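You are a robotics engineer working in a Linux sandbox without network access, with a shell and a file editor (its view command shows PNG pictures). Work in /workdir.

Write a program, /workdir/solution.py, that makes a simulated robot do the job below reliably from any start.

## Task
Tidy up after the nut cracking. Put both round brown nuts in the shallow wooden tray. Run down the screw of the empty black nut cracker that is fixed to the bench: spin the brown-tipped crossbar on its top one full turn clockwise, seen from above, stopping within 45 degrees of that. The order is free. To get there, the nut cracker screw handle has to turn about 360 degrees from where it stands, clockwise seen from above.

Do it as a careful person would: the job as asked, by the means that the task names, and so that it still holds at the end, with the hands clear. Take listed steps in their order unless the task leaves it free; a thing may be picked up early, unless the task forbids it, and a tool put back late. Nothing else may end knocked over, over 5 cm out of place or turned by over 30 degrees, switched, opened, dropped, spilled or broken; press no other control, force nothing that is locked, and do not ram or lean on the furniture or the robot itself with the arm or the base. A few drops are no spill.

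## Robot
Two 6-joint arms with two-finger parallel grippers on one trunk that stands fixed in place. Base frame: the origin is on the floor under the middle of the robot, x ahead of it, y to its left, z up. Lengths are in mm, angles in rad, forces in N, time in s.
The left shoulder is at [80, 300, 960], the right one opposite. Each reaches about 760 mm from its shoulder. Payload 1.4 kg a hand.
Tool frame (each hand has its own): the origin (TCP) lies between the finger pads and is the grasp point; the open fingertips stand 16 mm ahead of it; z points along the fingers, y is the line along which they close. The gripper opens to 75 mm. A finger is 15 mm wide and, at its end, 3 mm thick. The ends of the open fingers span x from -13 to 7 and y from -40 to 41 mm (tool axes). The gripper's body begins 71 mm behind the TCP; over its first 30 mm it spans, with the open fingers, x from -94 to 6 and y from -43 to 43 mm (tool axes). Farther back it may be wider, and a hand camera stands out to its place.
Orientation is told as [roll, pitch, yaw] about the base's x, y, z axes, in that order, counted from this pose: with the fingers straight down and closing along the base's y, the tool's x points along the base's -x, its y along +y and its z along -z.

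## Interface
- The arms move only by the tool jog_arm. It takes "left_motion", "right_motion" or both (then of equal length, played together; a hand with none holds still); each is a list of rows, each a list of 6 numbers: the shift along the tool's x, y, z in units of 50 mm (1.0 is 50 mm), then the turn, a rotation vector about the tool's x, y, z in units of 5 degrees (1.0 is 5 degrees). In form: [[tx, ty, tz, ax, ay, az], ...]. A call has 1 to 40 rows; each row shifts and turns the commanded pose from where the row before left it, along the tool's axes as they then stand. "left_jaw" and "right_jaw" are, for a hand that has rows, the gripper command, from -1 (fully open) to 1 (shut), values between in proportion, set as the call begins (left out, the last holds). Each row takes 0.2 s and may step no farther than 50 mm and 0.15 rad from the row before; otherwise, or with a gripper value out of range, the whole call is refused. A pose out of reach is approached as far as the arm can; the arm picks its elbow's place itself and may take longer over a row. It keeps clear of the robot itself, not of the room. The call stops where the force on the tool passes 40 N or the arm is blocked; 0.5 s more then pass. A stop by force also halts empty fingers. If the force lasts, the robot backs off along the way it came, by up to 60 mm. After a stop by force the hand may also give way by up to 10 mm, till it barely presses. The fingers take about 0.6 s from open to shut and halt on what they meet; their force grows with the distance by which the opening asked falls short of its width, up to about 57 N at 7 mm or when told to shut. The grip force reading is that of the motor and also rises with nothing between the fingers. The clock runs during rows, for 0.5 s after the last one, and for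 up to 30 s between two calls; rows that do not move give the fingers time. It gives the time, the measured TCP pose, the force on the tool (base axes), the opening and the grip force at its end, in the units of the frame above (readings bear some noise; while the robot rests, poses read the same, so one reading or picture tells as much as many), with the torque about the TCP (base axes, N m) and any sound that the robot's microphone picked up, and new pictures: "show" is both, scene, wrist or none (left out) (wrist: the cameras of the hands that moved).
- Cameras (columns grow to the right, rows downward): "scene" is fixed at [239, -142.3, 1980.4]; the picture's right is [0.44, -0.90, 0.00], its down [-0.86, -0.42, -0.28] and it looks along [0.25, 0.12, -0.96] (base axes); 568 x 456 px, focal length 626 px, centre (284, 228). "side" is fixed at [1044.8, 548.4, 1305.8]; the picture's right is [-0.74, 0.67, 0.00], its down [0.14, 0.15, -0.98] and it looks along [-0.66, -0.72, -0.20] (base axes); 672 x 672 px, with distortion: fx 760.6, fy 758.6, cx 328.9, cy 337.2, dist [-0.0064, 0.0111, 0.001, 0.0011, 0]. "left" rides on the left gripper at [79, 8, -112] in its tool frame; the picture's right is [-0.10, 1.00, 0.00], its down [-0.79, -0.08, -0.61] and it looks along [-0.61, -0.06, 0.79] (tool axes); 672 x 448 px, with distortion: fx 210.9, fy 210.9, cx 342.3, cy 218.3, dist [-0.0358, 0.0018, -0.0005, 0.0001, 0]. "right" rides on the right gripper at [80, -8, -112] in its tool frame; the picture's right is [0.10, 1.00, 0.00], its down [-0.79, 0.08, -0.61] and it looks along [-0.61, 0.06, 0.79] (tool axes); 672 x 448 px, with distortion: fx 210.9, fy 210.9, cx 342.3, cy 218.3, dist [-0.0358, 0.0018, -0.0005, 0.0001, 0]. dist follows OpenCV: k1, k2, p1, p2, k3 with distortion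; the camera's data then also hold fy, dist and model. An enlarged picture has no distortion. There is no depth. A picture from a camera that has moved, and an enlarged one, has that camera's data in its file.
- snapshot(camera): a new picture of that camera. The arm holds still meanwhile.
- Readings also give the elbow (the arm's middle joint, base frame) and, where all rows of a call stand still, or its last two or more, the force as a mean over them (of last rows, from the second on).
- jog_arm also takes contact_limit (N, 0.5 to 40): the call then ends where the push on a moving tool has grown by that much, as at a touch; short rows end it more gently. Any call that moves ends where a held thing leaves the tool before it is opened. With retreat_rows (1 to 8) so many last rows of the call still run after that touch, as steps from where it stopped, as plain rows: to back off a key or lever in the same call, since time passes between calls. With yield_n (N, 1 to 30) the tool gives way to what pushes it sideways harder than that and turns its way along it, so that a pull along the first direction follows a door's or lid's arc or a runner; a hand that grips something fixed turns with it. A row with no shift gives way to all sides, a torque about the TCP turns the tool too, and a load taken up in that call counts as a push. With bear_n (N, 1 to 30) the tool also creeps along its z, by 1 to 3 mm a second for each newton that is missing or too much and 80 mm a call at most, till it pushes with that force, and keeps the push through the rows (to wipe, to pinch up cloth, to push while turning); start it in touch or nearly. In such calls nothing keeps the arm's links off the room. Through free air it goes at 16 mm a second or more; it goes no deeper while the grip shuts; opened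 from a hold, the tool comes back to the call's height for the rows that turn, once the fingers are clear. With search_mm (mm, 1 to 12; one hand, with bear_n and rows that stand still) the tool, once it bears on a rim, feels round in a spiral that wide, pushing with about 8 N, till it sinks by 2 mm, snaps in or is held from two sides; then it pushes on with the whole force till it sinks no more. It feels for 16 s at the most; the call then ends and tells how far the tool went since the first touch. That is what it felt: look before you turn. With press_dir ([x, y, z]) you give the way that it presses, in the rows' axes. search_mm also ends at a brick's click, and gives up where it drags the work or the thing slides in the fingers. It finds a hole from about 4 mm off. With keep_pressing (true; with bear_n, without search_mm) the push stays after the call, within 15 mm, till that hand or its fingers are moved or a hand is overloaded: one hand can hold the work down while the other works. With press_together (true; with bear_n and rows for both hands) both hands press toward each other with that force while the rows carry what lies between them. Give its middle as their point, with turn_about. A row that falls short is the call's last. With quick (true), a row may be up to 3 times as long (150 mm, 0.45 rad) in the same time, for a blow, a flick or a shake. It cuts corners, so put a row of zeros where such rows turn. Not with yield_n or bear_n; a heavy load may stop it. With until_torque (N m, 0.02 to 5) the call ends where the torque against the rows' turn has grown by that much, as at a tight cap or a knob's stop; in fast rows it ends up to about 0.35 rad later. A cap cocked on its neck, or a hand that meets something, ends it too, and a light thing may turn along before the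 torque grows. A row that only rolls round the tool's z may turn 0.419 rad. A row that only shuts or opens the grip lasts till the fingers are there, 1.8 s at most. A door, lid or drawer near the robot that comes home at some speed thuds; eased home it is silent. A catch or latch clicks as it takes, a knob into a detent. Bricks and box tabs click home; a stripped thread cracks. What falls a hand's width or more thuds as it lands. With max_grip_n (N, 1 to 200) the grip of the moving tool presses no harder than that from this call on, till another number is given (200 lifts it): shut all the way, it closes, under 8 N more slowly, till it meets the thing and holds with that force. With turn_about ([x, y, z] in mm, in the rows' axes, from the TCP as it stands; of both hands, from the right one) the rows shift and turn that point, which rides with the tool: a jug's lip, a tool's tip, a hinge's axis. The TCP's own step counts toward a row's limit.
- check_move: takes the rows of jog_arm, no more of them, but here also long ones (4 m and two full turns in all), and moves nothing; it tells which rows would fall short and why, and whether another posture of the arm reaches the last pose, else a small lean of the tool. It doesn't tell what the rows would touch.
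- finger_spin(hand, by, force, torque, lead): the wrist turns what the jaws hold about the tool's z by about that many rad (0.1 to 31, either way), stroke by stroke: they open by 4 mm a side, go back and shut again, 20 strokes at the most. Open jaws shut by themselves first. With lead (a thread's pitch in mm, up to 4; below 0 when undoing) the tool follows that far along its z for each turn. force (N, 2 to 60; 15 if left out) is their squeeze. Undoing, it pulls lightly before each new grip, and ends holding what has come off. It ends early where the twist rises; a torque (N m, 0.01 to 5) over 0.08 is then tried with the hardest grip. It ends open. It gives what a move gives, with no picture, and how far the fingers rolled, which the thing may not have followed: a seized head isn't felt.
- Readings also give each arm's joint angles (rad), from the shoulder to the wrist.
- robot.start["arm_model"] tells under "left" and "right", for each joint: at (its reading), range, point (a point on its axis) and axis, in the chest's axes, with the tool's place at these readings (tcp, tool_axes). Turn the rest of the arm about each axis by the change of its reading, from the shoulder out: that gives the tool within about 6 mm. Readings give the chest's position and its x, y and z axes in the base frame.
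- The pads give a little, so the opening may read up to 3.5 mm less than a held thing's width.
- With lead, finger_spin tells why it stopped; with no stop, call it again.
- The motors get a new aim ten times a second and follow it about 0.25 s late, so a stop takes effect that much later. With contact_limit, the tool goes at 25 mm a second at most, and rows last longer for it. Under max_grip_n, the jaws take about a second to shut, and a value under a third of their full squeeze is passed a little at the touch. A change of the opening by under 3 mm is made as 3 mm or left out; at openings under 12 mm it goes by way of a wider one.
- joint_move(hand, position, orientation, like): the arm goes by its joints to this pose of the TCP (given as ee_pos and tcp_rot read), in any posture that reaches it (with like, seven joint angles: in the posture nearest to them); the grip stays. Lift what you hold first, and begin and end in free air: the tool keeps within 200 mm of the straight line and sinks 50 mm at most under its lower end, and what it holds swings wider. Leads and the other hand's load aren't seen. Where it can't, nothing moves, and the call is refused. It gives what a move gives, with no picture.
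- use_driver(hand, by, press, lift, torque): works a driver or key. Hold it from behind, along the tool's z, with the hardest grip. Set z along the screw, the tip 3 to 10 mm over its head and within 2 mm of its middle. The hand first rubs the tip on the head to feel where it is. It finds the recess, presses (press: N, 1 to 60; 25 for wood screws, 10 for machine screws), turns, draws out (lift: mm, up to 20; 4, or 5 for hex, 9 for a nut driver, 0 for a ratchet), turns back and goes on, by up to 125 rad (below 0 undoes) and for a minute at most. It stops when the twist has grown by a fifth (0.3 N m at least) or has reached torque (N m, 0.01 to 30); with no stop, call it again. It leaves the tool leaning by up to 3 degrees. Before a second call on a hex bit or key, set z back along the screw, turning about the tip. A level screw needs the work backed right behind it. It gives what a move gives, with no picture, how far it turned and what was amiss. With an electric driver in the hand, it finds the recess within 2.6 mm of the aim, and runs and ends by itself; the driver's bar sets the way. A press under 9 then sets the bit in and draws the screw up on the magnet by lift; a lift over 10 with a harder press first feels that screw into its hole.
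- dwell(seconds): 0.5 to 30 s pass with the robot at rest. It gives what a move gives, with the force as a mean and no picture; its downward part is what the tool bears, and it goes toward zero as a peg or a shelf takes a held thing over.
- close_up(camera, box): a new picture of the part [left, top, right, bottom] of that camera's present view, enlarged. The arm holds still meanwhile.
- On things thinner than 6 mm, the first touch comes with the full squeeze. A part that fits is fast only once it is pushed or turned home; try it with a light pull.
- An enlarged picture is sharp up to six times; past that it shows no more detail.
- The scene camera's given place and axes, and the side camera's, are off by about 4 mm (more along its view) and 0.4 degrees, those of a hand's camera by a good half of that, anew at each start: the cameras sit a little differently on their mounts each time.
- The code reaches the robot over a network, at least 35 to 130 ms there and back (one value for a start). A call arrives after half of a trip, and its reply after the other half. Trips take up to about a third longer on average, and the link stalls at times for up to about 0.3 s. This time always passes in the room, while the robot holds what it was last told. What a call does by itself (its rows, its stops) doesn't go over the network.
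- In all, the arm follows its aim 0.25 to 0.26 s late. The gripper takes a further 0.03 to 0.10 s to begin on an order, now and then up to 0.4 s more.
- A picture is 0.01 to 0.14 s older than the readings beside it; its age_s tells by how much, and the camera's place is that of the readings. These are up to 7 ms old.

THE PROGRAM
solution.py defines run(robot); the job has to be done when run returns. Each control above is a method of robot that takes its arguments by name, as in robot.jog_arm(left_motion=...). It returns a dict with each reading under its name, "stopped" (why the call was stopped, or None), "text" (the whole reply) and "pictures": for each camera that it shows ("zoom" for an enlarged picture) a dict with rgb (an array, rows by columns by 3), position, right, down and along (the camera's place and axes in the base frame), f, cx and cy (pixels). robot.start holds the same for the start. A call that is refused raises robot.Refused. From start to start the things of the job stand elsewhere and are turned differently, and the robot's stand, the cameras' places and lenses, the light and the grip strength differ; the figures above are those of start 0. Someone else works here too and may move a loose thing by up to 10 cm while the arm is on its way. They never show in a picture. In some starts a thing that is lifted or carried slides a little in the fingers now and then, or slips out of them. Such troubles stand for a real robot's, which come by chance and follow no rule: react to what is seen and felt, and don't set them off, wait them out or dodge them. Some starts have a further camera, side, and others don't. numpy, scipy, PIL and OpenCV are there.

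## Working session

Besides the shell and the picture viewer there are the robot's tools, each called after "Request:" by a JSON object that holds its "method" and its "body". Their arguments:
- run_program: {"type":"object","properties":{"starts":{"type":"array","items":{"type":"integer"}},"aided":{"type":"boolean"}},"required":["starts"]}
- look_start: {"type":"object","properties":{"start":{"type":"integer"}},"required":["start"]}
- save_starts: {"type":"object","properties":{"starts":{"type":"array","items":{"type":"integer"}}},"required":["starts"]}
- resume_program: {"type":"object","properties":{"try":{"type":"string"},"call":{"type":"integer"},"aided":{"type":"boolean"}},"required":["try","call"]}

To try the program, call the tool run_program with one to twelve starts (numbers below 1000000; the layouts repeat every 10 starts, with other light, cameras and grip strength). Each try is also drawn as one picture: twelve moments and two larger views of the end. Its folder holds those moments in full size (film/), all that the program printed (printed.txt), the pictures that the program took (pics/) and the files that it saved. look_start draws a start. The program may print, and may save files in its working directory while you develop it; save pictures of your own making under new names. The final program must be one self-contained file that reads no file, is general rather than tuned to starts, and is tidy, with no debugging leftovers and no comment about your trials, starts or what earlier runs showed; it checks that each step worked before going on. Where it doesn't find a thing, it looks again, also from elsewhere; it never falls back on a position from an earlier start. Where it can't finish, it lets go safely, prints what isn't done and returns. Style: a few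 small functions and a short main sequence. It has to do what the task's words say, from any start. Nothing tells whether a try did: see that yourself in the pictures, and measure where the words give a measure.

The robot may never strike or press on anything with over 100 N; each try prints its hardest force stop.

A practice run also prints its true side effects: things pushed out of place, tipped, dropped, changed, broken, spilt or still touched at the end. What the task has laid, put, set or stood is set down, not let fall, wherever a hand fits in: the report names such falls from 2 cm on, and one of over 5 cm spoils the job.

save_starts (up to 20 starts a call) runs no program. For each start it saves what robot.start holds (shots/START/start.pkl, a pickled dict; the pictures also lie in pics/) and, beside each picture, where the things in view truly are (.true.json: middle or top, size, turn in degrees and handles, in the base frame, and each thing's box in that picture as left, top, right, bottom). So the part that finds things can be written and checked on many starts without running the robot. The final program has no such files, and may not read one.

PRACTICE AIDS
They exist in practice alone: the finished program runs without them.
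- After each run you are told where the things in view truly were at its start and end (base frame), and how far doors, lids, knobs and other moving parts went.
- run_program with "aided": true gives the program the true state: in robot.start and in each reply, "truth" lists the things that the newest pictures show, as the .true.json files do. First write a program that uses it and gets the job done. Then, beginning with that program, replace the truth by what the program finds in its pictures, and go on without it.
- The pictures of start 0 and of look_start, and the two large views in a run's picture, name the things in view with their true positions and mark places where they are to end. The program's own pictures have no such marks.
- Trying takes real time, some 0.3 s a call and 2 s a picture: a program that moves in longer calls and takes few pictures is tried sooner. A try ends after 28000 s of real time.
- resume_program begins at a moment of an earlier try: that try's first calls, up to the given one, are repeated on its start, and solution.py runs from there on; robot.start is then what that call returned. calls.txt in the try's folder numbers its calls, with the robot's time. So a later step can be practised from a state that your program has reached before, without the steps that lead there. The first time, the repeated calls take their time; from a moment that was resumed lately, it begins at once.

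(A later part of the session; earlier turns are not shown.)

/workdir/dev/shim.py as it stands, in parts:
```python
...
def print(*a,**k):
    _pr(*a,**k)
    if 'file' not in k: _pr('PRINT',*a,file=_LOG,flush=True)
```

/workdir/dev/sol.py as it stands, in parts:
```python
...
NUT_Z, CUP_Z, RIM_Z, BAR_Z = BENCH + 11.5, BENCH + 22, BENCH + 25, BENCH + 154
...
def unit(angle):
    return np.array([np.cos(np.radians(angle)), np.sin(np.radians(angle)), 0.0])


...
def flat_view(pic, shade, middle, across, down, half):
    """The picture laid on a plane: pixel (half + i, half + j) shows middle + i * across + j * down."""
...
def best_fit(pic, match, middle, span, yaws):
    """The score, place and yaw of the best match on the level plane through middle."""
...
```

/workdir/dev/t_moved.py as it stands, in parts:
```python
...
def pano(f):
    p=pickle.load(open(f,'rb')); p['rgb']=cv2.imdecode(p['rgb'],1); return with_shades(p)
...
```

```bash
cd /workdir; cat dev/sol.py
```

```text
"""Puts both nuts in the tray, then runs the nut cracker's screw down by one turn.

Lengths are in mm, angles in degrees. A pose is (x, y, z, heading, tilt), where the tilt
leans the fingers from straight down toward the heading.
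"""
from collections import namedtuple
from itertools import product

import cv2
import numpy as np
from scipy.spatial.transform import Rotation

BENCH = 880.0
NUT_Z, CUP_Z, RIM_Z, BAR_Z = BENCH + 11.5, BENCH + 22, BENCH + 25, BENCH + 154
TRAY_FLOOR, PLATE = 4.5, 12.0
UP = np.array([0.0, 0.0, 1.0])
DOWN = np.diag([-1.0, 1.0, -1.0])
HOLD = np.array([0.0, 0.0, 8.0])         # tool frame: a held nut's middle,
FINGERTIP = np.array([0.0, 0.0, 14.0])   # the point that pushes the crossbar
TIP_CORNER = np.array([7.0, 0.0, 16.0])  # and the fingers' ends as the hand's camera sees them
OPENING, LIFT = 38.0, 40.0
PUSH_TILT = 78.0


class Trouble(Exception):
    """A step did not work out."""


# ---------------------------------------------------------------- geometry

def unit(angle):
    return np.array([np.cos(np.radians(angle)), np.sin(np.radians(angle)), 0.0])


def bearing(v):
    return np.degrees(np.arctan2(v[1], v[0]))


def normal(v):
    return v / np.linalg.norm(v, axis=-1, keepdims=True)


def at_height(p, z):
    return np.array([p[0], p[1], z], float)


def within(point, middle, yaw, half_length, half_width):
    return abs((point - middle) @ unit(yaw)) < half_length and abs((point - middle) @ unit(yaw + 90)) < half_width


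def attitude(pose):
    """The tool's axes, as columns, for a pose or an array of poses."""
    angles = np.reshape(pose, (-1, 5))[:, [4, 3]] * [-1, 1]
    return (Rotation.from_euler("yz", angles, degrees=True).as_matrix() @ DOWN).reshape(np.shape(pose)[:-1] + (3, 3))


def pose_with(tool_point, point, heading, tilt):
    """The pose that brings a point of the tool frame to a point of the room."""
    pose = np.array([*point, heading, tilt], float)
    return shifted(pose, along=-tool_point)


def shifted(pose, along=(0, 0, 0), rise=0.0):
    """The pose moved along its own axes and upward."""
    moved = np.array(pose, float)
    moved[..., :3] += attitude(pose) @ np.asarray(along, float) + rise * UP
    return moved


def above(pose, height):
    """The pose about so much higher, and drawn back a little, which spares the arm's reach."""
    return shifted(pose, (0, 0, -0.4 * height), rise=0.72 * height)


# ---------------------------------------------------------------- pictures

def project(pic, points):
    v = np.asarray(points, float) - pic["position"]
    depth = np.maximum(v @ pic["along"], 1e-6)
    return np.stack([pic["cx"] + pic["f"] * (v @ pic["right"]) / depth,
                     pic["cy"] + pic["f"] * (v @ pic["down"]) / depth], -1)


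def with_shades(pic):
    """Adds maps of logarithmic colour ratios, whose steps hardly depend on the light."""
    r, g, b = cv2.split(np.log(cv2.GaussianBlur(pic["rgb"].astype(np.float32), (0, 0), 0.8) + 2))
    return dict(pic, red=r - g, brown=r + 0.35 * b - 1.45 * g, dark=-g / 2)


def with_wood(pic, hub, sample=None):
    """Adds a map of what has the colour of the bench round the cracker, taken from this or a wider picture."""
    red, dark = (pic[shade] - np.median(flat_view(sample or pic, shade, at_height(hub, BENCH), unit(0), unit(90), 140))
                 for shade in ("red", "dark"))
    return dict(pic, wood=((-0.08 < red) & (red < 0.14) & (dark < 0.35 + 3 * red)).astype(np.float32))


def zoom(robot, camera, point, half):
    """An enlarged picture of what lies round a point, given as the camera stood at the start."""
    pic = robot.start["pictures"][camera]
    size = np.array(pic["rgb"].shape[1::-1])
    margin = half * pic["f"] / ((point - pic["position"]) @ pic["along"])
    middle = np.clip(project(pic, point), 0, size)
    box = np.clip([middle - margin, middle + margin], 0, size).astype(int)
    return with_shades(robot.close_up(camera=camera, box=box.ravel().tolist())["pictures"]["zoom"])


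def panorama(robot, camera, n=3):
    """The camera's whole view, n times enlarged."""
    whole = robot.start["pictures"][camera]
    size = np.array(whole["rgb"].shape[1::-1])
    f, cx, cy = (n * whole[key] for key in ("f", "cx", "cy"))
    rgb = np.zeros((n * size[1], n * size[0], 3), np.uint8)
    for cell in map(np.array, product(range(n), repeat=2)):
        box = np.clip([cell * size // n - 3, (cell + 1) * size // n + 3], 0, size)
        tile = robot.close_up(camera=camera, box=box.ravel().tolist())["pictures"]["zoom"]
        k = f / tile["f"]
        place = np.array([[k, 0, cx - 0.5 - k * (tile["cx"] - 0.5)], [0, k, cy - 0.5 - k * (tile["cy"] - 0.5)]])
        cv2.warpAffine(tile["rgb"], place, rgb.shape[1::-1], rgb, borderMode=cv2.BORDER_TRANSPARENT)
    return with_shades(dict(tile, rgb=rgb, f=f, cx=cx, cy=cy))


def flat_view(pic, shade, middle, across, down, half):
    """The picture laid on a plane: pixel (half + i, half + j) shows middle + i * across + j * down."""
    lens = np.array([[pic["f"], 0, pic["cx"] - 0.5], [0, pic["f"], pic["cy"] - 0.5], [0, 0, 1]])
    axes = np.array([pic["right"], pic["down"], pic["along"]])
    corner = middle - half * (across + down) - pic["position"]
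    return cv2.warpPerspective(pic[shade], lens @ axes @ np.column_stack([across, down, corner]), (2 * half + 1,) * 2,
                               flags=cv2.INTER_LINEAR | cv2.WARP_INVERSE_MAP, borderMode=cv2.BORDER_REPLICATE)


def patch(view, x, y, width, height):
    """For each pixel, the mean over a box that lies (x, y) away from it."""
    return np.roll(cv2.blur(view, (width, height)), (-y, -x), (0, 1))


# ---------------------------------------------------------------- finding things

def best_fit(pic, match, middle, span, yaws):
    """The score, place and yaw of the best match on the level plane through middle."""
    best = -np.inf, None, None
    for yaw in yaws:
        def view(shade, z=middle[2]):
            return flat_view(pic, shade, at_height(middle, z), unit(yaw), unit(yaw + 90), span + 95)

        _, top, _, (i, j) = cv2.minMaxLoc(match(view)[95:-95, 95:-95])
        if top > best[0]:
            best = top, middle + (i - span) * unit(yaw) + (j - span) * unit(yaw + 90), float(yaw)
    return best


def bar_match(view):
    """Two brown tips that stand out from what is round them, with grey metal between them."""
    brown, red, ends = view("brown"), view("red"), []
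    for s in (-1, 1):
        tip_brown, tip_red = (patch(v, 54 * s, 0, 29, 13) for v in (brown, red))
        steps = [tip_brown - patch(brown, *box) for box in ((54 * s, -15, 29, 7), (54 * s, 15, 29, 7), (80 * s, 0, 7, 15))]
        steps += [(tip_red - patch(red, *box)) / 2 for box in ((22 * s, 0, 29, 7), (0, 0, 17, 17))]
        ends.append(sum(np.minimum(step / 0.15, 1 + step) for step in steps) / 5)
    return np.minimum(*ends)


def cracker_match(view):
    """The crossbar, above a cup that is darker and greyer than the plate round it."""
    cup = [patch(v, 0, 0, 61, 61) - patch(v, 0, 0, 141, 141) for v in (view("dark", CUP_Z), -2 * view("red", CUP_Z))]
    return bar_match(view) * np.clip(np.minimum(*cup) / 0.13, 0, 1)


def tray_match(view):
    """Straight edges along what is not hidden of the rim's four sides, round a floor of wood."""
    dark, wood, sides = view("dark"), view("wood"), []
    clear = (cv2.blur(wood, (11, 11)) > 0.6).astype(np.float32)
    for axis, away, size in ((1, 73, (1, 85)), (0, 53, (125, 1))):
        slope = np.clip((np.roll(dark, 1, axis) - np.roll(dark, -1, axis)) / 0.06, -1, 1)
        line = cv2.dilate(np.abs(cv2.blur(slope * clear, size)), np.ones((3, 3)))
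        line = np.minimum(1, (line + 0.1) / (cv2.blur(clear, size) + 0.2))
        sides += [np.roll(line, away, axis), np.roll(line, -away, axis)]
    return (np.min(sides, 0) + np.mean(sides, 0)) / 2 * np.minimum(1, patch(wood, 0, 0, 141, 101) / 0.6)


def frame_yaw(pic, hub):
    """The side of the screw on which the black frame hides the most wood; cup and screw count neither way."""
    foot, wood = at_height(hub, BENCH), pic["wood"].copy()
    for radius, low, high in ((43, 10, 30), (18, 30, 165)):
        rims = [foot + radius * unit(a) + z * UP for a in range(0, 360, 20) for z in (low, high)]
        cv2.fillConvexPoly(wood, cv2.convexHull(project(pic, rims).astype(np.int32)), 0.5)
    column = [(54, y, z) for y in (-8, 0, 8) for z in range(16, 110, 6)]
    arm = [(x, y, 111) for y in (-8, 0, 8) for x in range(20, 50, 6)]
    screws = [(x, y, 13) for x in (-40, 62) for y in (-48, 48)] * 3
    yaws = np.arange(0, 360, 2)
    points = foot + np.array(column + arm + screws) @ np.array([[unit(a), unit(a + 90), UP] for a in yaws])
    seen = cv2.remap(wood, (project(pic, points) - 0.5).astype(np.float32), None, cv2.INTER_LINEAR).mean(1)
    return float(yaws[np.argmin(seen + np.roll(seen, 1) + np.roll(seen, -1))])


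def ellipse(half_width, half_height, angles):
    return np.array([(unit(a)[:2] * [half_width, half_height], unit(a)[:2]) for a in angles])


def mirrored(half):
    return np.array([((s * x, y), (s * nx, ny)) for s in (-1, 1) for x, y, nx, ny in half])


# How a thing looks: its shade, its outline (rows of a point and the outward normal, across and down as a
# camera sees them), the least score that counts, half the width of its edge, and how it may be rolled.
Look = namedtuple("Look", "shade outline enough edge rolls", defaults=(1.2, (0,)))
NUT_TOP = Look("brown", ellipse(12.1, 12.1, range(0, 360, 12)), 0.53)
NUT_SIDE = Look("brown", ellipse(12.1, 12.7, np.add.outer([0, 180], [-60, -24, -16, -8, 0, 0, 8, 16, 24, 60, 80, 100]).flat),
                0.56, edge=0.65)
POST_SIDE = Look("dark", mirrored(2 * [(3, -8, 0, -1), (8, -8, 0, -1), (13.5, 27, 0, -1), (10, 59, 0, 1), (13.5, 58, 0, 1)]
                                  + [(10.6, y, 1, 0) for y in range(-5, 22, 5)] + [(15.6, y, 1, 0) for y in range(30, 57, 5)]),
                 0.45, rolls=range(-6, 7, 3))


def fingers_side(opening):
    finger = ([(-0.5, y, -1, 0) for y in range(-16, -3, 2)] + [(3 - y / 2, y, 0.9, 0.45) for y in range(-14, -1, 2)]
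              + 3 * [(1.6, 0, 0, 1)])
    return Look("dark", mirrored(np.add(finger, [opening / 2, 0, 0, 0])), 0.6, rolls=(-2, 0, 2))


def outline_fit(pic, look, guess, span, sizes=(1.0,)):
    """The score and place of the outline's best fit near guess; its size tells how far off it is."""
    ray, half, best = guess - pic["position"], 2 * span + 150, (-np.inf, None)
    for roll in look.rolls:
        across = Rotation.from_rotvec(np.radians(roll) * normal(ray)).apply(normal(np.cross(ray, UP))) / 2
        down = np.cross(normal(ray), across)
        view = cv2.GaussianBlur(flat_view(pic, look.shade, guess, across, down, half), (0, 0), look.edge)
        for size in sizes:
            inner, outer = (np.array([cv2.getRectSubPix(view, (4 * span + 1,) * 2, tuple(half + 2 * (size * p + s * n)))
                                      for p, n in look.outline]) for s in (-look.edge, look.edge))
            _, top, _, (i, j) = cv2.minMaxLoc(np.tanh(6 * (inner - outer) / look.edge).mean(0))
            if top > best[0]:
                best = top, pic["position"] + (ray + (i - 2 * span) * across + (j - 2 * span) * down) / size
    return best


def find_nuts(pic, hub, span=450):
    """The places of the two nuts, or of as many as can be seen."""
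    middle = at_height(hub, NUT_Z)
    view = flat_view(pic, "brown", middle, unit(0), unit(90), span)
    blobs, fits, nuts = patch(view, 0, 0, 19, 19) - patch(view, 0, 0, 45, 45), [], []
    for _ in range(80):
        i, j = cv2.minMaxLoc(blobs)[3]
        cv2.circle(blobs, (i, j), 16, -1, -1)
        fits.append(outline_fit(pic, NUT_TOP, middle + [i - span, j - span, 0], 8))
    for score, point in sorted(fits, key=lambda fit: -fit[0]):
        ray = point - pic["position"]
        nut = point + ray * (NUT_Z - point[2]) / ray[2]
        if score > NUT_TOP.enough and all(np.linalg.norm(nut - other) > 18 for other in nuts):
            nuts.append(nut)
    return nuts[:2]


class Bench:
    """What is known of the things on the bench."""

    def __init__(self, robot, hands):
        self.robot, self.hands = robot, hands
        self.hub = self.bar = self.frame = self.tray = self.tray_yaw = self.camera = self.pic = None
        self.nuts, self.placed, self.doubts = [], [], set()
        self.turned = self.pushed = 0.0

    def cameras(self):
        """The cameras to try in turn, each from elsewhere or with the arms elsewhere."""
        for aside in (0, 170):
            for hand in self.hands:
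                hand.park(self, aside)
            yield "scene"
        if "side" in self.robot.start["pictures"]:
            yield "side"

    def survey(self):
        """Looks until the cracker, the tray and a loose nut or both nuts have been seen."""
        tray_seen = False
        for camera in self.cameras():
            pic = panorama(self.robot, camera)
            if self.hub is None and not self.find_cracker(pic):
                continue
            tray_seen = tray_seen or self.find_tray(camera, pic)
            if tray_seen:
                self.nuts = self.with_hidden([self.settled(nut) for nut in find_nuts(pic, self.hub)])
                if self.loose_nuts() or len(self.nuts) == 2:
                    return
        raise Trouble(f"cannot see {'both nuts' if tray_seen else 'the cracker' if self.hub is None else 'the tray'}")

    def with_hidden(self, seen):
        """Adds the nuts that a hand's camera saw lying in the tray and that this view does not show."""
        unseen = [nut for nut in self.placed if self.in_tray(nut) and all(np.linalg.norm(nut - other) > 24 for other in seen)]
        return (seen + unseen[:max(0, len(self.placed) - sum(map(self.in_tray, seen)))])[:2]

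    def find_cracker(self, pic):
        score, hub, bar = best_fit(pic, cracker_match, np.array([650, 0, BAR_Z]), 520, range(0, 180, 6))
        if score > 0.5:
            _, self.hub, self.bar = best_fit(pic, bar_match, hub, 8, bar + np.arange(-8, 9))
            self.frame = frame_yaw(with_wood(pic, hub), self.hub)
        return score > 0.5

    def find_tray(self, camera, pic):
        pic = with_wood(pic, self.hub)
        score, tray, yaw = best_fit(pic, tray_match, at_height(self.hub, RIM_Z), 450, range(0, 180, 2))
        if score > 0.66:
            self.tray, self.tray_yaw, self.camera, self.pic = tray, yaw, camera, pic
        return score > 0.66

    def doubt(self, why):
        """Calls for a new survey, unless one has already been made for this reason."""
        if why not in self.doubts:
            self.doubts.add(why)
            raise Trouble(why)

    def tray_moved(self):
        """Whether what the hand leaves visible of the tray no longer looks as it did."""
        now = with_wood(zoom(self.robot, self.camera, self.tray, 130), self.hub, self.pic)
        fine, clear = [], 1
        for pic in (self.pic, now):
            dark, wood = (flat_view(pic, shade, self.tray, unit(self.tray_yaw), unit(self.tray_yaw + 90), 80)[20:-20]
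< truncated lines 317-425 >
...ing(bench.tray - hand.base)
        fits = (np.abs(apart @ unit(outward + 90)) > 44) | (apart @ unit(outward) > 44)
        merits = np.minimum(merits, np.where(fits, merits, -99).max(1)) + 0.01 * merits
    return merits.max(), poses[merits.argmax()]


def best_drop_off(hand, bench, solids):
    """The merit and pose for setting a nut down: in the tray, or else on the bench for the other hand."""
    options = [best_tray_spot(hand, bench, solids)]
    other, = (h for h in bench.hands if h is not hand)
    if options[0][0] < 6:
        onward = best_tray_spot(other, bench, solids)[0]
        for radius, angle in product((105, 125, 145), range(0, 360, 12)):
            spot = at_height(bench.hub + radius * unit(angle), NUT_Z)
            bare = flat_view(bench.pic, "wood", at_height(spot, BENCH), unit(0), unit(90), 25).mean() > 0.9
            if bare and not within(spot, bench.tray, bench.tray_yaw, 105, 85):
                merit, pose = best_hold(hand, spot, solids, True)
                options.append((jointly(merit - 4, best_hold(other, spot, solids)[0] - 4, onward), pose))
    return max(options, key=lambda option: option[0])


def best_pick(bench):
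    """The hand, loose nut and pose with which both taking and setting down go best."""
    plans = []
    for hand, nut in product(bench.hands, bench.loose_nuts()):
        merit, pose = best_hold(hand, nut, bench.solids(but=nut))
        if merit > -4:
            plans.append((jointly(merit, best_drop_off(hand, bench, bench.solids(but=nut))[0]), hand, nut, pose))
    if not plans or max(plan[0] for plan in plans) < -12:
        raise Trouble("no hand can bring a nut to the tray")
    return max(plans, key=lambda plan: plan[0])[1:]


def route(hand, goal, solids, rises=(0, 70, 140)):
    """A short way to the goal, by one bend, that keeps clear of the solids."""
    start = hand.pose
    steps = np.arange(-210, 211, 35)
    bends = (start + goal) / 2 + np.array([(x, y, z, 0, 0) for x, y, z in product(steps, steps, rises)])
    paths = np.concatenate([np.linspace(start, bends, 12), np.linspace(bends, goal, 12)])
    lack = np.maximum(25 - np.minimum(room(paths, solids), spare_reach(hand, paths) + 15), 0)
    cost = np.linalg.norm(np.diff(paths[..., :3], axis=0), axis=-1).sum(0) + (lack ** 2).sum(0) / 4
    return [bends[cost.argmin()], goal]


# ---------------------------------------------------------------- moving

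class Hand:
    """One arm. Its offset is how far its readings are off from the places that the survey gives."""

    def __init__(self, robot, side):
        self.robot, self.side, self.reply = robot, side, robot.start
        self.base = np.add(robot.start["chest position"], [60, 300 if side == "left" else -300, 0])
        self.offset, self.camera_error, self.strain = np.zeros(3), np.zeros(3), np.zeros(5)
        self.parked_at, self.took_at, self.tried = None, None, []
        self.first_place, self.first_axes = self.read("ee_pos"), self.axes

    def read(self, name):
        return np.array(self.reply[f"{self.side}_{name}"])

    @property
    def axes(self):
        return Rotation.from_euler("xyz", self.read("tcp_rot")).as_matrix() @ DOWN

    @property
    def pose(self):
        heading = bearing(self.axes[:, 1]) - 90
        tilt = np.degrees(np.arctan2(self.axes[:, 2] @ unit(heading), -self.axes[2, 2]))
        return np.array([*(self.read("ee_pos") - self.offset), (heading + 180) % 360 - 180, tilt])

    @property
    def holding(self):
        return 18 < self.read("gripper_width") < 30

    def jog(self, rows, **options):
        self.parked_at = None
        self.reply = self.robot.jog_arm(**{f"{self.side}_motion": np.asarray(rows).tolist()}, **options)

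    def grip(self, opening):
        self.jog(np.zeros((4, 6)), max_grip_n=30, **{f"{self.side}_jaw": 1 - 2 * opening / 75})

    def follow(self, path):
        """One call through these poses, counted from where the hand reads to be; tells how far off it ends."""
        last, axes, rows = self.pose, self.axes, []
        for pose in path:
            turn = Rotation.from_matrix(axes.T @ attitude(pose)).as_rotvec(degrees=True)
            turn *= min(1, 8 / (np.linalg.norm(turn) + 1e-9))
            rows.append([*(axes.T @ (pose - last)[:3] / 50), *(turn / 5)])
            last, axes = pose, axes @ Rotation.from_rotvec(turn, degrees=True).as_matrix()
        self.jog(rows)
        off = np.linalg.norm((self.pose - last)[:3])
        self.strain = (self.strain + last - self.pose) * (off > 4 and not self.reply["stopped"])
        if self.reply["stopped"]:
            raise Trouble(f"the {self.side} hand was stopped: {self.reply['stopped']}")
        return off

    def go(self, goals, step, tolerance=np.inf):
        """Moves from goal to goal in short stretches, each of which makes up for the give of the joints."""
        path = [self.pose]
        for goal in goals:
            count = int(max(np.linalg.norm((goal - path[-1])[:3]) / step, np.linalg.norm((goal - path[-1])[3:]) / 4)) + 1
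            path += list(np.linspace(path[-1], goal, count + 1)[1:])
        for rows in np.array_split(np.arange(1, len(path)), 1 + (len(path) - 2) // 6):
            lag = self.pose - path[rows[0] - 1]
            off = self.follow([path[i] + lag * (rows[-1] - i) / len(rows) for i in rows])
            if off > 45 or np.linalg.norm(self.strain[:3]) > 70:
                raise Trouble(f"the {self.side} hand is held up")
        for _ in range(3):
            if off > tolerance and "out of reach" not in self.reply["text"] and np.linalg.norm(self.strain[:3]) < 50:
                self.follow([path[-1] + 0.25 * (self.pose - path[-1])] * 2)
                off = np.linalg.norm((self.pose - path[-1])[:3])
        return off

    def ease(self):
        """Takes back the orders that the hand could not follow, so that it neither presses on nor springs loose."""
        if np.linalg.norm(self.strain[:3]) > 20:
            self.follow(np.linspace(self.pose, self.pose - self.strain, 7)[1:])
            self.strain = np.zeros(5)

    def park(self, bench, aside=0):
        if self.parked_at != aside:
            self.ease()
            if self.pose[2] < RIM_Z + 25:
                self.go([shifted(self.pose, (0, 0, -15), rise=30 if bench.solids() else 90)], 10, 12)
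            place = self.base + [230 - aside / 2, np.sign(self.base[1]) * aside, 60]
            self.go(route(self, np.array([*place, 0, 30]), bench.solids()), 20)
            self.parked_at = aside
            self.offset *= 22 / max(22, np.linalg.norm(self.offset))

    def close_up(self, point, half):
        """An enlarged picture from the hand's camera, round a point given as the arm reads."""
        seen_from_start = self.first_place + self.first_axes @ self.axes.T @ (point - self.read("ee_pos"))
        return zoom(self.robot, self.side, seen_from_start, half)

    def calibrate(self):
        """Learns from its own fingertips how far, across its view, the hand's camera is off."""
        tips = self.read("ee_pos") + self.axes @ TIP_CORNER
        pic = self.close_up(tips, 40)
        look, ray = fingers_side(self.read("gripper_width")), normal(tips - pic["position"])
        score, found = outline_fit(pic, look, tips, 7, (0.98, 1.01, 1.04))
        if score > look.enough:
            self.camera_error = self.axes.T @ (found - tips - ray * ((found - tips) @ ray))

    def sight(self, point, look, span, alike=()):
        """How far from its known place the hand's camera finds a thing, or a like one beside it; None if unseen."""
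        shift = self.offset + self.axes @ self.camera_error
        pic = self.close_up(point + shift, span + np.abs(look.outline).max() + 5)
        score, found = outline_fit(pic, look, point + shift, span, np.arange(0.88, 1.14, 0.01))
        miss = min((found - shift - known for known in (point, *alike)), key=np.linalg.norm)
        return miss if score > look.enough and np.linalg.norm(self.offset + miss) < 40 else None


# ---------------------------------------------------------------- the job

def pick(hand, bench, nut, pose):
    """Closes in on a nut by the hand's camera, grips it and lifts it."""
    hand.tried.append(pose)
    hand.grip(OPENING)
    hand.go(route(hand, shifted(pose, (0, 0, -70)), bench.solids()), 20, 6)
    hand.calibrate()
    if bench.tray_moved():
        bench.doubt("the tray is not where it was seen")
    for span, goal in ((32, shifted(pose, (0, 0, -25))), (12, shifted(pose, rise=4)), (8, shifted(pose, rise=4))):
        miss = hand.sight(nut, NUT_SIDE, span, bench.nuts)
        if miss is None:
            raise Trouble("the nut is not where it was seen")
        if np.linalg.norm(miss[:2]) > 20:
            bench.doubt("the nut may have been moved")
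        hand.offset += miss
        if spare_reach(hand, pose) < 4:
            bench.doubt("the nut is at the end of the arm's reach")
        if np.linalg.norm((hand.pose - goal)[:3]) > 3:
            hand.go([goal], 5, 3)
    if hand.go([pose], 3, 4.5) > 8:
        raise Trouble("the fingers do not get round the nut")
    hand.offset[2] += hand.pose[2] - pose[2]
    hand.grip(0)
    if not hand.holding:
        raise Trouble("the nut was not gripped")
    hand.took_at, hand.tried = pose, []
    bench.nuts = [other for other in bench.nuts if other is not nut]
    hand.go([shifted(pose, (0, 0, -LIFT / np.cos(np.radians(pose[4]))))], 6, 8)


def carry(hand, bench, pose):
    """Brings the held nut, low over the bench, above its place."""
    height = NUT_Z + LIFT - bench.settled(shifted(pose, HOLD)[:3])[2]
    hand.go(route(hand, above(pose, height), bench.solids(), rises=(0,)), 7, 6)


def lower(hand, pose):
    """Whether the held nut comes down to its place."""
    arrived = hand.go([shifted(pose, rise=-2)], 4, 5) < 14
    hand.ease()
    return arrived


def release(hand):
    hand.grip(OPENING)
    hand.go([above(hand.pose, 45)], 9, 10)


def put(hand, bench):
    """Sets the held nut down and looks whether it lies there."""
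    _, pose = best_drop_off(hand, bench, bench.solids())
    if hand.holding:
        carry(hand, bench, pose)
    if not hand.holding:
        raise Trouble("the nut slipped out")
    if bench.tray_moved():
        bench.doubt("the tray is not where it was seen")
    if not lower(hand, pose):
        hand.go([above(pose, LIFT)], 5, 8)
        raise Trouble("something is in the nut's way")
    release(hand)
    place = bench.settled(shifted(pose, HOLD)[:3])
    miss = hand.sight(place, NUT_SIDE, 12)
    bench.nuts.append(place)
    bench.doubts.clear()
    if miss is not None and bench.in_tray(place + miss):
        bench.placed.append(bench.settled(place + miss))


def let_go(bench):
    """Sets a nut that is still held down where it was taken."""
    for hand in bench.hands:
        if hand.holding:
            hand.ease()
            carry(hand, bench, hand.took_at)
            lower(hand, hand.took_at)
            release(hand)


def tidy_nuts(bench):
    let_go(bench)
    for _ in range(6):
        bench.survey()
        if not bench.loose_nuts():
            return
        hand, nut, pose = best_pick(bench)
        pick(hand, bench, nut, pose)
        put(hand, bench)
    raise Trouble("a nut does not stay in the tray")


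def pushing(hand, bench, angle, gap=0.0, back=0.0):
    """The pose with the shut fingers behind an end of the crossbar; its angle counts clockwise from the arm's side.

    Right of the screw the fingers turn with the bar, as its end would else wedge against their taper.
    """
    bar = bearing(hand.base - bench.hub) - angle
    heading = bearing(bench.hub - hand.base) + np.clip(10 - 0.6 * angle, 0, 35)
    tip = bench.hub + 53 * unit(bar) + (9 + 0.2 * max(0, -angle) + gap) * unit(bar + 90) - back * unit(heading)
    return pose_with(FINGERTIP, tip - 6 * UP, heading, PUSH_TILT)


def best_stroke(bench):
    """The hand and the angles for the next push: the nearer hand, unless the other reaches better."""
    strokes = []
    for hand in bench.hands:
        start = (bearing(hand.base - bench.hub) - bench.bar + 52) % 180 - 52
        end = min(start + 360 - bench.turned, 140 if start > 30 else start + 100)
        reach = spare_reach(hand, np.array([pushing(hand, bench, start, 26), pushing(hand, bench, end)])).min()
        strokes.append((min(reach, 0) - np.linalg.norm(bench.hub - hand.base) / 4, hand, start, end))
    return max(strokes, key=lambda stroke: stroke[0])[1:]


def sight_screw(hand, bench):
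    """Finds the screw's post with the hand's camera, from one of several places above the crossbar."""
    for turn, back, rise in ((0, 45, 42), (-20, 65, 55), (20, 25, 42)):
        heading = bearing(bench.hub - hand.base) + turn
        over = pose_with(FINGERTIP, bench.hub - back * unit(heading) + rise * UP, heading, PUSH_TILT)
        hand.go([*route(hand, shifted(over, (0, 0, -70)), bench.solids()), over], 20, 5)
        miss = hand.sight(bench.hub, POST_SIDE, 35)
        if miss is not None:
            hand.offset += miss
            return
    raise Trouble("the hand's camera does not see the cracker")


def push_bar(hand, bench, start, end):
    """Pushes one end of the crossbar round with shut fingers and draws them away."""
    hand.grip(0)
    sight_screw(hand, bench)
    outside, bench.pushed = pushing(hand, bench, start, 26, 90), end - start
    hand.go([shifted(outside, rise=48), outside], 15, 4)
    try:
        hand.go([pushing(hand, bench, start, 26)], 8, 3)
        hand.go([pushing(hand, bench, angle) for angle in np.linspace(start, end, 2 + int((end - start) / 8))], 5, 4)
    finally:
        hand.ease()
        hand.go([shifted(hand.pose, hand.axes.T @ unit(bearing(hand.base - bench.hub) - end + 90) * 14)], 7)
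        hand.go([shifted(hand.pose, (0, 0, -100))], 12)


def turn_screw(bench):
    if bench.hub is None:
        raise Trouble("cannot see the cracker")
    for _ in range(8):
        bench.follow_bar()
        if bench.turned > 342:
            return
        hand, start, end = best_stroke(bench)
        push_bar(hand, bench, start, end)
    raise Trouble(f"it has turned by only {bench.turned:.0f} degrees")


def withdraw(bench):
    for hand in bench.hands:
        hand.park(bench)


def persist(step, bench, what, tries):
    """Does a step, and after trouble takes it up again from how things then stand."""
    for left in reversed(range(tries)):
        try:
            return step(bench)
        except (Trouble, bench.robot.Refused) as trouble:
            print(f"{'Trying again' if left else 'Not done'}: {what} ({trouble}).")


def run(robot):
    bench = Bench(robot, [Hand(robot, side) for side in ("left", "right")])
    persist(tidy_nuts, bench, "putting both nuts in the tray", 12)
    persist(let_go, bench, "setting a held nut down", 3)
    persist(turn_screw, bench, "running the screw down", 4)
    persist(withdraw, bench, "taking the hands away", 3)
```

```bash
cd /workdir; grep -n "FIT\|SURVEY\|PRINT" runs/015_start21/log.txt | head -40; cat dev/panos.py; cat dev/t_moved.py | head -40; cat dev/shim.py
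```

```text
13: FIT cracker_match 1.17 [ 887.  395. 1034.] 0.0
14: FIT bar_match 1.29 [ 886.  395. 1034.] 0.0
15: FIT tray_match 0.92 [689.7 132.7 905. ] 178.0
16:SURVEY (array([ 886.,  395., 1034.]), 0.0, 4.0, array([689.7, 132.7, 905. ]), 178.0, [array([636. , -14.5, 891.5]), array([895.9, 410.3, 903.5])])
17:PRINT FAULT MODE 1
18:PRINT nuts shifted [35.   0.3  0. ]
19:PRINT Trying again: putting both nuts in the tray (no hand can bring a nut to the tray).
20: FIT tray_match 0.93 [691.7 132.6 905. ] 178.0
21:SURVEY (array([ 886.,  395., 1034.]), 0.0, 4.0, array([691.7, 132.6, 905. ]), 178.0, [array([636. , -14.5, 891.5]), array([896. , 410.1, 903.5])])
74: FIT tray_match 0.93 [690.7 132.7 905. ] 178.0
75:SURVEY (array([ 886.,  395., 1034.]), 0.0, 4.0, array([690.7, 132.7, 905. ]), 178.0, [array([706.5, 124.2, 896. ]), array([896. , 410.1, 903.5])])
76:PRINT Trying again: putting both nuts in the tray (no hand can bring a nut to the tray).
77: FIT tray_match 0.93 [690.7 132.7 905. ] 178.0
84:SURVEY (array([ 886.,  395., 1034.]), 0.0, 4.0, array([690.7, 132.7, 905. ]), 178.0, [array([706.5, 124.2, 896. ]), array([896. , 410.1, 903.5])])
85:PRINT Trying again: putting both nuts in the tray (no hand can bring a nut to the tray).
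92: FIT tray_match 0.93 [690.7 132.7 905. ] 178.0
93:SURVEY (array([ 886.,  395., 1034.]), 0.0, 4.0, array([690.7, 132.7, 905. ]), 178.0, [array([706.5, 124.2, 896. ]), array([896.1, 410.8, 903.5])])
94:PRINT Trying again: putting both nuts in the tray (no hand can bring a nut to the tray).
95: FIT tray_match 0.93 [690.7 132.7 905. ] 178.0
96:SURVEY (array([ 886.,  395., 1034.]), 0.0, 4.0, array([690.7, 132.7, 905. ]), 178.0, [array([706.5, 124.1, 896. ]), array([896. , 410.1, 903.5])])
97:PRINT Trying again: putting both nuts in the tray (no hand can bring a nut to the tray).
98: FIT tray_match 0.93 [689.7 132.7 905. ] 178.0
105:SURVEY (array([ 886.,  395., 1034.]), 0.0, 4.0, array([689.7, 132.7, 905. ]), 178.0, [array([706.5, 124.2, 896. ]), array([896. , 410.1, 903.5])])
106:PRINT Trying again: putting both nuts in the tray (no hand can bring a nut to the tray).
113: FIT tray_match 0.92 [690.7 132.7 905. ] 178.0
114:SURVEY (array([ 886.,  395., 1034.]), 0.0, 4.0, array([690.7, 132.7, 905. ]), 178.0, [array([706.5, 124.2, 896. ]), array([896.1, 410.8, 903.5])])
115:PRINT Trying again: putting both nuts in the tray (no hand can bring a nut to the tray).
116: FIT tray_match 0.92 [690.7 132.7 905. ] 178.0
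117:SURVEY (array([ 886.,  395., 1034.]), 0.0, 4.0, array([690.7, 132.7, 905. ]), 178.0, [array([706.5, 124.1, 896. ]), array([896. , 410.1, 903.5])])
118:PRINT Trying again: putting both nuts in the tray (no hand can bring a nut to the tray).
119: FIT tray_match 0.93 [690.7 132.7 905. ] 178.0
120:SURVEY (array([ 886.,  395., 1034.]), 0.0, 4.0, array([690.7, 132.7, 905. ]), 178.0, [array([706.5, 124.2, 896. ]), array([895.6, 409.7, 903.5])])
121:PRINT Trying again: putting both nuts in the tray (no hand can bring a nut to the tray).
122: FIT tray_match 0.92 [690.7 132.7 905. ] 178.0
123:SURVEY (array([ 886.,  395., 1034.]), 0.0, 4.0, array([690.7, 132.7, 905. ]), 178.0, [array([706.5, 124.2, 896. ]), array([895.9, 410.3, 903.5])])
124:PRINT Trying again: putting both nuts in the tray (no hand can bring a nut to the tray).
125: FIT tray_match 0.93 [690.7 132.7 905. ] 178.0
126:SURVEY (array([ 886.,  395., 1034.]), 0.0, 4.0, array([690.7, 132.7, 905. ]), 178.0, [array([706.5, 124.2, 896. ]), array([896. , 410.1, 903.5])])
127:PRINT Trying again: putting both nuts in the tray (no hand can bring a nut to the tray).
128: FIT tray_match 0.93 [690.7 132.7 905. ] 178.0
import sys,glob,pickle; sys.path.insert(0,'/workdir/dev')
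import numpy as np,cv2
from layouts import L,tray_yaw
def panos(S):
    """(start, panorama) for the first scene panorama of every run"""
    for f in sorted(glob.glob('/workdir/runs/00[67]_start*/data.pkl')):
        yield int(f.split('start')[1].split('/')[0]),S.with_shades(pickle.load(open(f,'rb'))['pano'])
    for f in sorted(glob.glob('/workdir/runs/*_start*/pano01_scene.pkl')):
        p=pickle.load(open(f,'rb')); p['rgb']=cv2.imdecode(p['rgb'],1)
        yield int(f.split('start')[1].split('/')[0]),S.with_shades(p)
import sys,pickle; sys.path.insert(0,'/workdir/dev')
from sol import *; from zooms import *
def pano(f):
    p=pickle.load(open(f,'rb')); p['rgb']=cv2.imdecode(p['rgb'],1); return with_shades(p)
if __name__=='__main__':
  run='/workdir/runs/011_start105'; P=pano(run+'/pano01_scene.pkl')
  fs=[f for f in sorted(glob.glob(run+'/pics/*_zoom.png')) if json.load(open(f.replace('png','json')))['position'][2]>1200]
  Z=with_shades(load(fs[9])); print(fs[9],Z['f'],P['f'],Z['rgb'].shape)
  tray=np.array([685.2,-45.4,905.]); row=[]; row2=[]
  for p in(P,Z):
    row.append(flat_view(p,'rgb',tray,unit(130)/3,unit(220)/3,300))
  cv2.imwrite('/tmp/m.png',np.hstack(row)[...,::-1])


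# ---- DEV SHIM
np.set_printoptions(suppress=True, precision=1, linewidth=220)
import pickle as _pk
_LOG=open('log.txt','w'); _N=[0]
import builtins as _b
def _p(*a): _b.print(*a,file=_LOG,flush=True)
_jog=Hand.jog
def _j(self,rows,**o):
    r=_jog(self,rows,**o); R=self.reply
    ex='REACH' if 'out of reach' in R['text'] else ''
    _p(f"   {R['t']:.0f} {self.side[0]} n{len(rows)}",self.pose,self.pose-self._goal if getattr(self,'_goal',None) is not None else '','w%.1f g%.0f'%(self.read('gripper_width'),self.read('finger_force')),'F',self.read('contact_force').round(),{k:v for k,v in o.items() if k=='contact_limit'} or '',(R['stopped'] or '')[:90],ex or '')
    return r
Hand.jog=_j
_go=Hand.go
def _g(self,poses,*a,**o):
    _p('  go',np.array(poses[0]) if len(poses)>1 else '',np.array(poses[-1]),a); return _go(self,poses,*a,**o)
Hand.go=_g
_of=outline_fit
def outline_fit(pic,look,guess,span,sizes=(1.0,)):
    r=_of(pic,look,guess,span,sizes); shade,outline=look[:2]
    if len(sizes)>5:
        _N[0]+=1; _p(f' SIGHT{_N[0]} {r[0]:.2f}',r[1]-guess,'dist %.0f'%np.linalg.norm(r[1]-pic['position']))
        ray=normal(r[1]-pic['position']); a=normal(np.cross(ray,UP)); b=np.cross(ray,a); k=3 if shade=='brown' else 2
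        im=flat_view(pic,'rgb',r[1],a/k,b/k,130).copy()
        for q,_ in outline: cv2.circle(im,tuple((130+k*q).astype(int)),1,(0,255,0),-1)
        cv2.imwrite(f'sight{_N[0]:02d}.jpg',im[...,::-1])
    elif len(sizes)>1: _p(f' TIPS {r[0]:.2f}',r[1]-guess)
    return r
_pan=panorama
def panorama(robot,camera,n=3):
    p=_pan(robot,camera,n); _N[0]+=1
    _pk.dump({k:(cv2.imencode('.png',v)[1] if k=='rgb' else v) for k,v in p.items() if k not in('red','brown','dark')},open(f'pano{_N[0]:02d}_{camera}.pkl','wb')); return p
_bf=best_fit
def best_fit(pic,match,*a):
    r=_bf(pic,match,*a); _p(' FIT',match.__name__,round(r[0],2),r[1],r[2]); return r
def _wrap(cls,name,show):
    f=getattr(cls,name)
    def g(self,*a,**k):
        r=f(self,*a,**k); _p(name.upper(),show(self,r)); return r
    setattr(cls,name,g)
_wrap(Bench,'survey',lambda b,r:(b.hub,b.bar,b.frame,b.tray,b.tray_yaw,b.nuts))
_wrap(Bench,'follow_bar',lambda b,r:(b.bar,b.turned))
_wrap(Bench,'tray_moved',lambda b,r:r)
_wrap(Hand,"sight",lambda h,r:(r is not None,h.offset+(r if r is not None else 0)))
_wrap(Hand,'calibrate',lambda h,r:h.camera_error)
_cc=np.corrcoef
def _c(a,b):
    r=_cc(a,b); _p(' corr %.2f n %d'%(r[0,1],len(a))); return r
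np.corrcoef=_c
_pb=push_bar
def push_bar(hand,bench,start,end):
    _p('PUSH',hand.side,round(start),round(end)); return _pb(hand,bench,start,end)

_fo=Hand.follow
def _f(self,path):
    self._goal=path[-1]
    try: return _fo(self,path)
    finally: self._goal=None
Hand.follow=_f
_ea=Hand.ease
def _e(self):
    if np.linalg.norm(self.strain[:3])>20: _p('EASE',self.strain)
    return _ea(self)
Hand.ease=_e
_pr=_b.print
def print(*a,**k):
    _pr(*a,**k)
    if 'file' not in k: _pr('PRINT',*a,file=_LOG,flush=True)
```

```bash
cd /workdir; sed -n 312,430p dev/sol.py
```

```text
        now = with_wood(zoom(self.robot, self.camera, self.tray, 130), self.hub, self.pic)
        fine, clear = [], 1
        for pic in (self.pic, now):
            dark, wood = (flat_view(pic, shade, self.tray, unit(self.tray_yaw), unit(self.tray_yaw + 90), 80)[20:-20]
                          for shade in ("dark", "wood"))
            fine.append(cv2.GaussianBlur(dark, (0, 0), 1) - cv2.GaussianBlur(dark, (0, 0), 3))
            clear = clear * (cv2.blur(wood, (15, 15)) > 0.95)
        return clear.mean() > 0.1 and np.corrcoef(fine[0][clear > 0], fine[1][clear > 0])[0, 1] < 0.45

    def follow_bar(self):
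        """Measures the crossbar and adds what it has turned, taken within 90 degrees of half the last push."""
        for camera in self.cameras():
            score, _, bar = best_fit(zoom(self.robot, camera, self.hub, 130), bar_match, self.hub, 12, range(0, 180, 2))
            if score > 0.45:
                self.turned += self.pushed / 2 + (self.bar - bar - self.pushed / 2 + 90) % 180 - 90
                self.bar, self.pushed = bar, 0.0
                return
        raise Trouble("cannot see the crossbar")

    def in_tray(self, point):
        return within(point, self.tray, self.tray_yaw, 73, 53)

    def settled(self, point):
        """Where the middle of a nut is that lies at this place."""
        on_plate = within(point, self.hub + 10 * unit(self.frame), self.frame, 62, 60)
        return at_height(point, NUT_Z + TRAY_FLOOR * self.in_tray(point) + PLATE * on_plate)

    def loose_nuts(self):
        return [nut for nut in self.nuts if not self.in_tray(nut)]

    def solids(self, but=None):
        """Upright blocks: middle, yaw, half length, half width, rounding, and bottom and top above the bench."""
        if self.hub is None or self.tray is None:
            return []
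        hub, back = self.hub, unit(self.frame)
        blocks = [(hub + 10 * back, self.frame, 62, 60, 0, 0, PLATE), (hub, 0, 0, 0, 41, 0, 28), (hub, 0, 0, 0, 16, 50, 162),
                  (hub + 54 * back, 0, 0, 0, 12, 0, 123), (hub + 27 * back, self.frame, 27, 0, 12, 99, 123),
                  (hub, self.bar, 63, 0, 13, 140, 163)]
        for turn, away, half in ((0, 73, 53), (90, 53, 73), (180, 73, 53), (270, 53, 73)):
            blocks.append((self.tray + away * unit(self.tray_yaw + turn), self.tray_yaw + turn, 0, half, 2, 0, 25))
        return blocks + [(nut, 0, 0, 0, 12.5, 0, nut[2] + 12 - BENCH) for nut in self.nuts if nut is not but]


# ---------------------------------------------------------------- planning

def hand_balls():
    """The hand as balls (x, y, z, radius; tool frame), strung along its edges."""
    y = OPENING / 2
    half = [((4, y + 1.5, 14, 2), (-3, y + 11, -55, 11)), ((-5, y + 1.5, 14, 2), (-52, y + 8, -42, 8)),
            ((-52, y + 8, -42, 8), (-84, y + 11, -58, 11)), ((-83, 31, -73, 12), (-4, 31, -73, 12))]
    middle = [((-83, -31, -73, 12), (-83, 31, -73, 12)), ((-45, 0, -100, 28), (-45, 0, -190, 28)),
              ((-85, 0, -95, 15), (-100, 0, -170, 40)), ((-10, 0, -120, 10), (70, 0, -120, 10)),
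              ((88, -8, -118, 19), (88, 8, -118, 19))]
    rods = [*half, *np.multiply(half, [1, -1, 1, 1]), *middle]
    return np.concatenate([np.linspace(a, b, 2 + int(np.linalg.norm(np.subtract(a, b)) / (10 + a[3]))) for a, b in rods])


BALLS = hand_balls()


def room(poses, solids):
    """How far the hand is from the nearest solid, and, but for its fingers, from the bench."""
    balls = poses[..., None, :3] + BALLS[:, :3] @ np.swapaxes(attitude(poses), -1, -2)
    height = balls[..., 2] - BENCH
    gap = np.where(BALLS[:, 2] < -60, height, np.inf)
    for middle, yaw, half_length, half_width, rounding, bottom, top in solids:
        x, y = (np.maximum(np.abs((balls - middle) @ unit(a)) - half, 0) for a, half in ((yaw, half_length), (yaw + 90, half_width)))
        beside, beyond = np.hypot(x, y) - rounding, np.maximum(bottom - height, height - top)
        gap = np.minimum(gap, np.hypot(np.maximum(beside, 0), np.maximum(beyond, 0)) + np.minimum(np.maximum(beside, beyond), 0))
    return (gap - BALLS[:, 3]).min(-1)


def spare_reach(hand, poses):
    """How much farther the upper arm and forearm could stretch, or fold, at these poses."""
    axes = attitude(poses)
    wrist = poses[..., :3] + hand.offset + axes @ [-44, 0, -166.3] - hand.base
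    outward = normal(wrist * [1, 1, 0])
    pointing = normal(np.stack([(axes[..., 2] * outward).sum(-1), axes[..., 2, 2]], -1))
    stretch = np.hypot((wrist * outward).sum(-1) - 20 - 74 * pointing[..., 0], wrist[..., 2] - 74 * pointing[..., 1])
    return np.minimum(516 - stretch, stretch - 130)


def jointly(*merits):
    """The merit of several steps that all have to work: somewhat under the least of them."""
    return -6 * np.log(np.exp(-np.array(merits) / 6).sum())


def best_hold(hand, nut, solids, from_above=False):
    """The merit (spare mm, less a little for awkwardness) and the pose of the best way to a nut's place.

    The hand comes along its fingers, or from above. Ways that have failed count for less.
    """
    ways = np.array(list(product(range(-60, 61, 10), (20, 26, 32, 37, 41, 44, 47, 50))))
    poses = shifted(np.array([[*nut, bearing(nut - hand.base) + turn, tilt] for turn, tilt in ways]), -HOLD)
    near = np.array([above(poses, 0.6 * d) if from_above else shifted(poses, (0, 0, -d)) for d in (0, 30, 70)])
    spare = np.minimum(room(near, solids) - [[0], [0], [8]], 0.8 * spare_reach(hand, near) - 2).min(0)
    merit = np.minimum(spare, 18) - 0.03 * np.abs(ways[:, 0]) - 0.05 * np.abs(ways[:, 1] - 38)
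    for tried in hand.tried:
        merit -= 3 * (np.abs(poses - tried)[:, :4] < [30, 30, 30, 15]).all(1)
    return merit.max(), poses[merit.argmax()]


def best_tray_spot(hand, bench, solids):
    """The merit and pose for setting a nut in the tray; the first leaves a good place, beside or before it, free."""
    offsets = np.array([x * unit(bench.tray_yaw) + y * unit(bench.tray_yaw + 90)
                        for x, y in product(range(-45, 46, 15), range(-24, 25, 12))])
    merits, poses = zip(*(best_hold(hand, bench.settled(bench.tray + off), solids, True) for off in offsets))
    merits = merits - 0.03 * np.linalg.norm(offsets, axis=1)
    inside = [nut for nut in bench.nuts if bench.in_tray(nut)]
    for nut in inside:
        merits[np.linalg.norm((bench.tray + offsets - nut)[:, :2], axis=1) < 35] = -99
    if not inside:
        apart, outward = offsets[:, None] - offsets, bearing(bench.tray - hand.base)
        fits = (np.abs(apart @ unit(outward + 90)) > 44) | (apart @ unit(outward) > 44)
        merits = np.minimum(merits, np.where(fits, merits, -99).max(1)) + 0.01 * merits
    return merits.max(), poses[merits.argmax()]


def best_drop_off(hand, bench, solids):
```

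```bash
cd /workdir/dev; cat > t_fc.py <<'E'
from t_moved import *
P=pano('/workdir/runs/015_start21/pano01_scene.pkl')
cv2.imwrite('/tmp/p.png',P['rgb'][...,::-1])
print(best_fit(P,cracker_match,np.array([700,0,BAR_Z]),30,range(0,180,6)))
print(best_fit(P,cracker_match,np.array([886,395,BAR_Z]),30,range(0,180,6)))
row=[flat_view(P,'rgb',np.array([x,y,BAR_Z]),unit(0)/2,unit(-90)/2,250) for x,y in((700,0),(886,395))]
cv2.imwrite('/tmp/m.png',np.hstack(row)[...,::-1])
E
python t_fc.py
```

```text
(1.168347954750061, array([ 705.42705907,   -4.53288317, 1034.        ]), 42.0)
(1.1745883226394653, array([ 887.,  395., 1034.]), 0.0)
```

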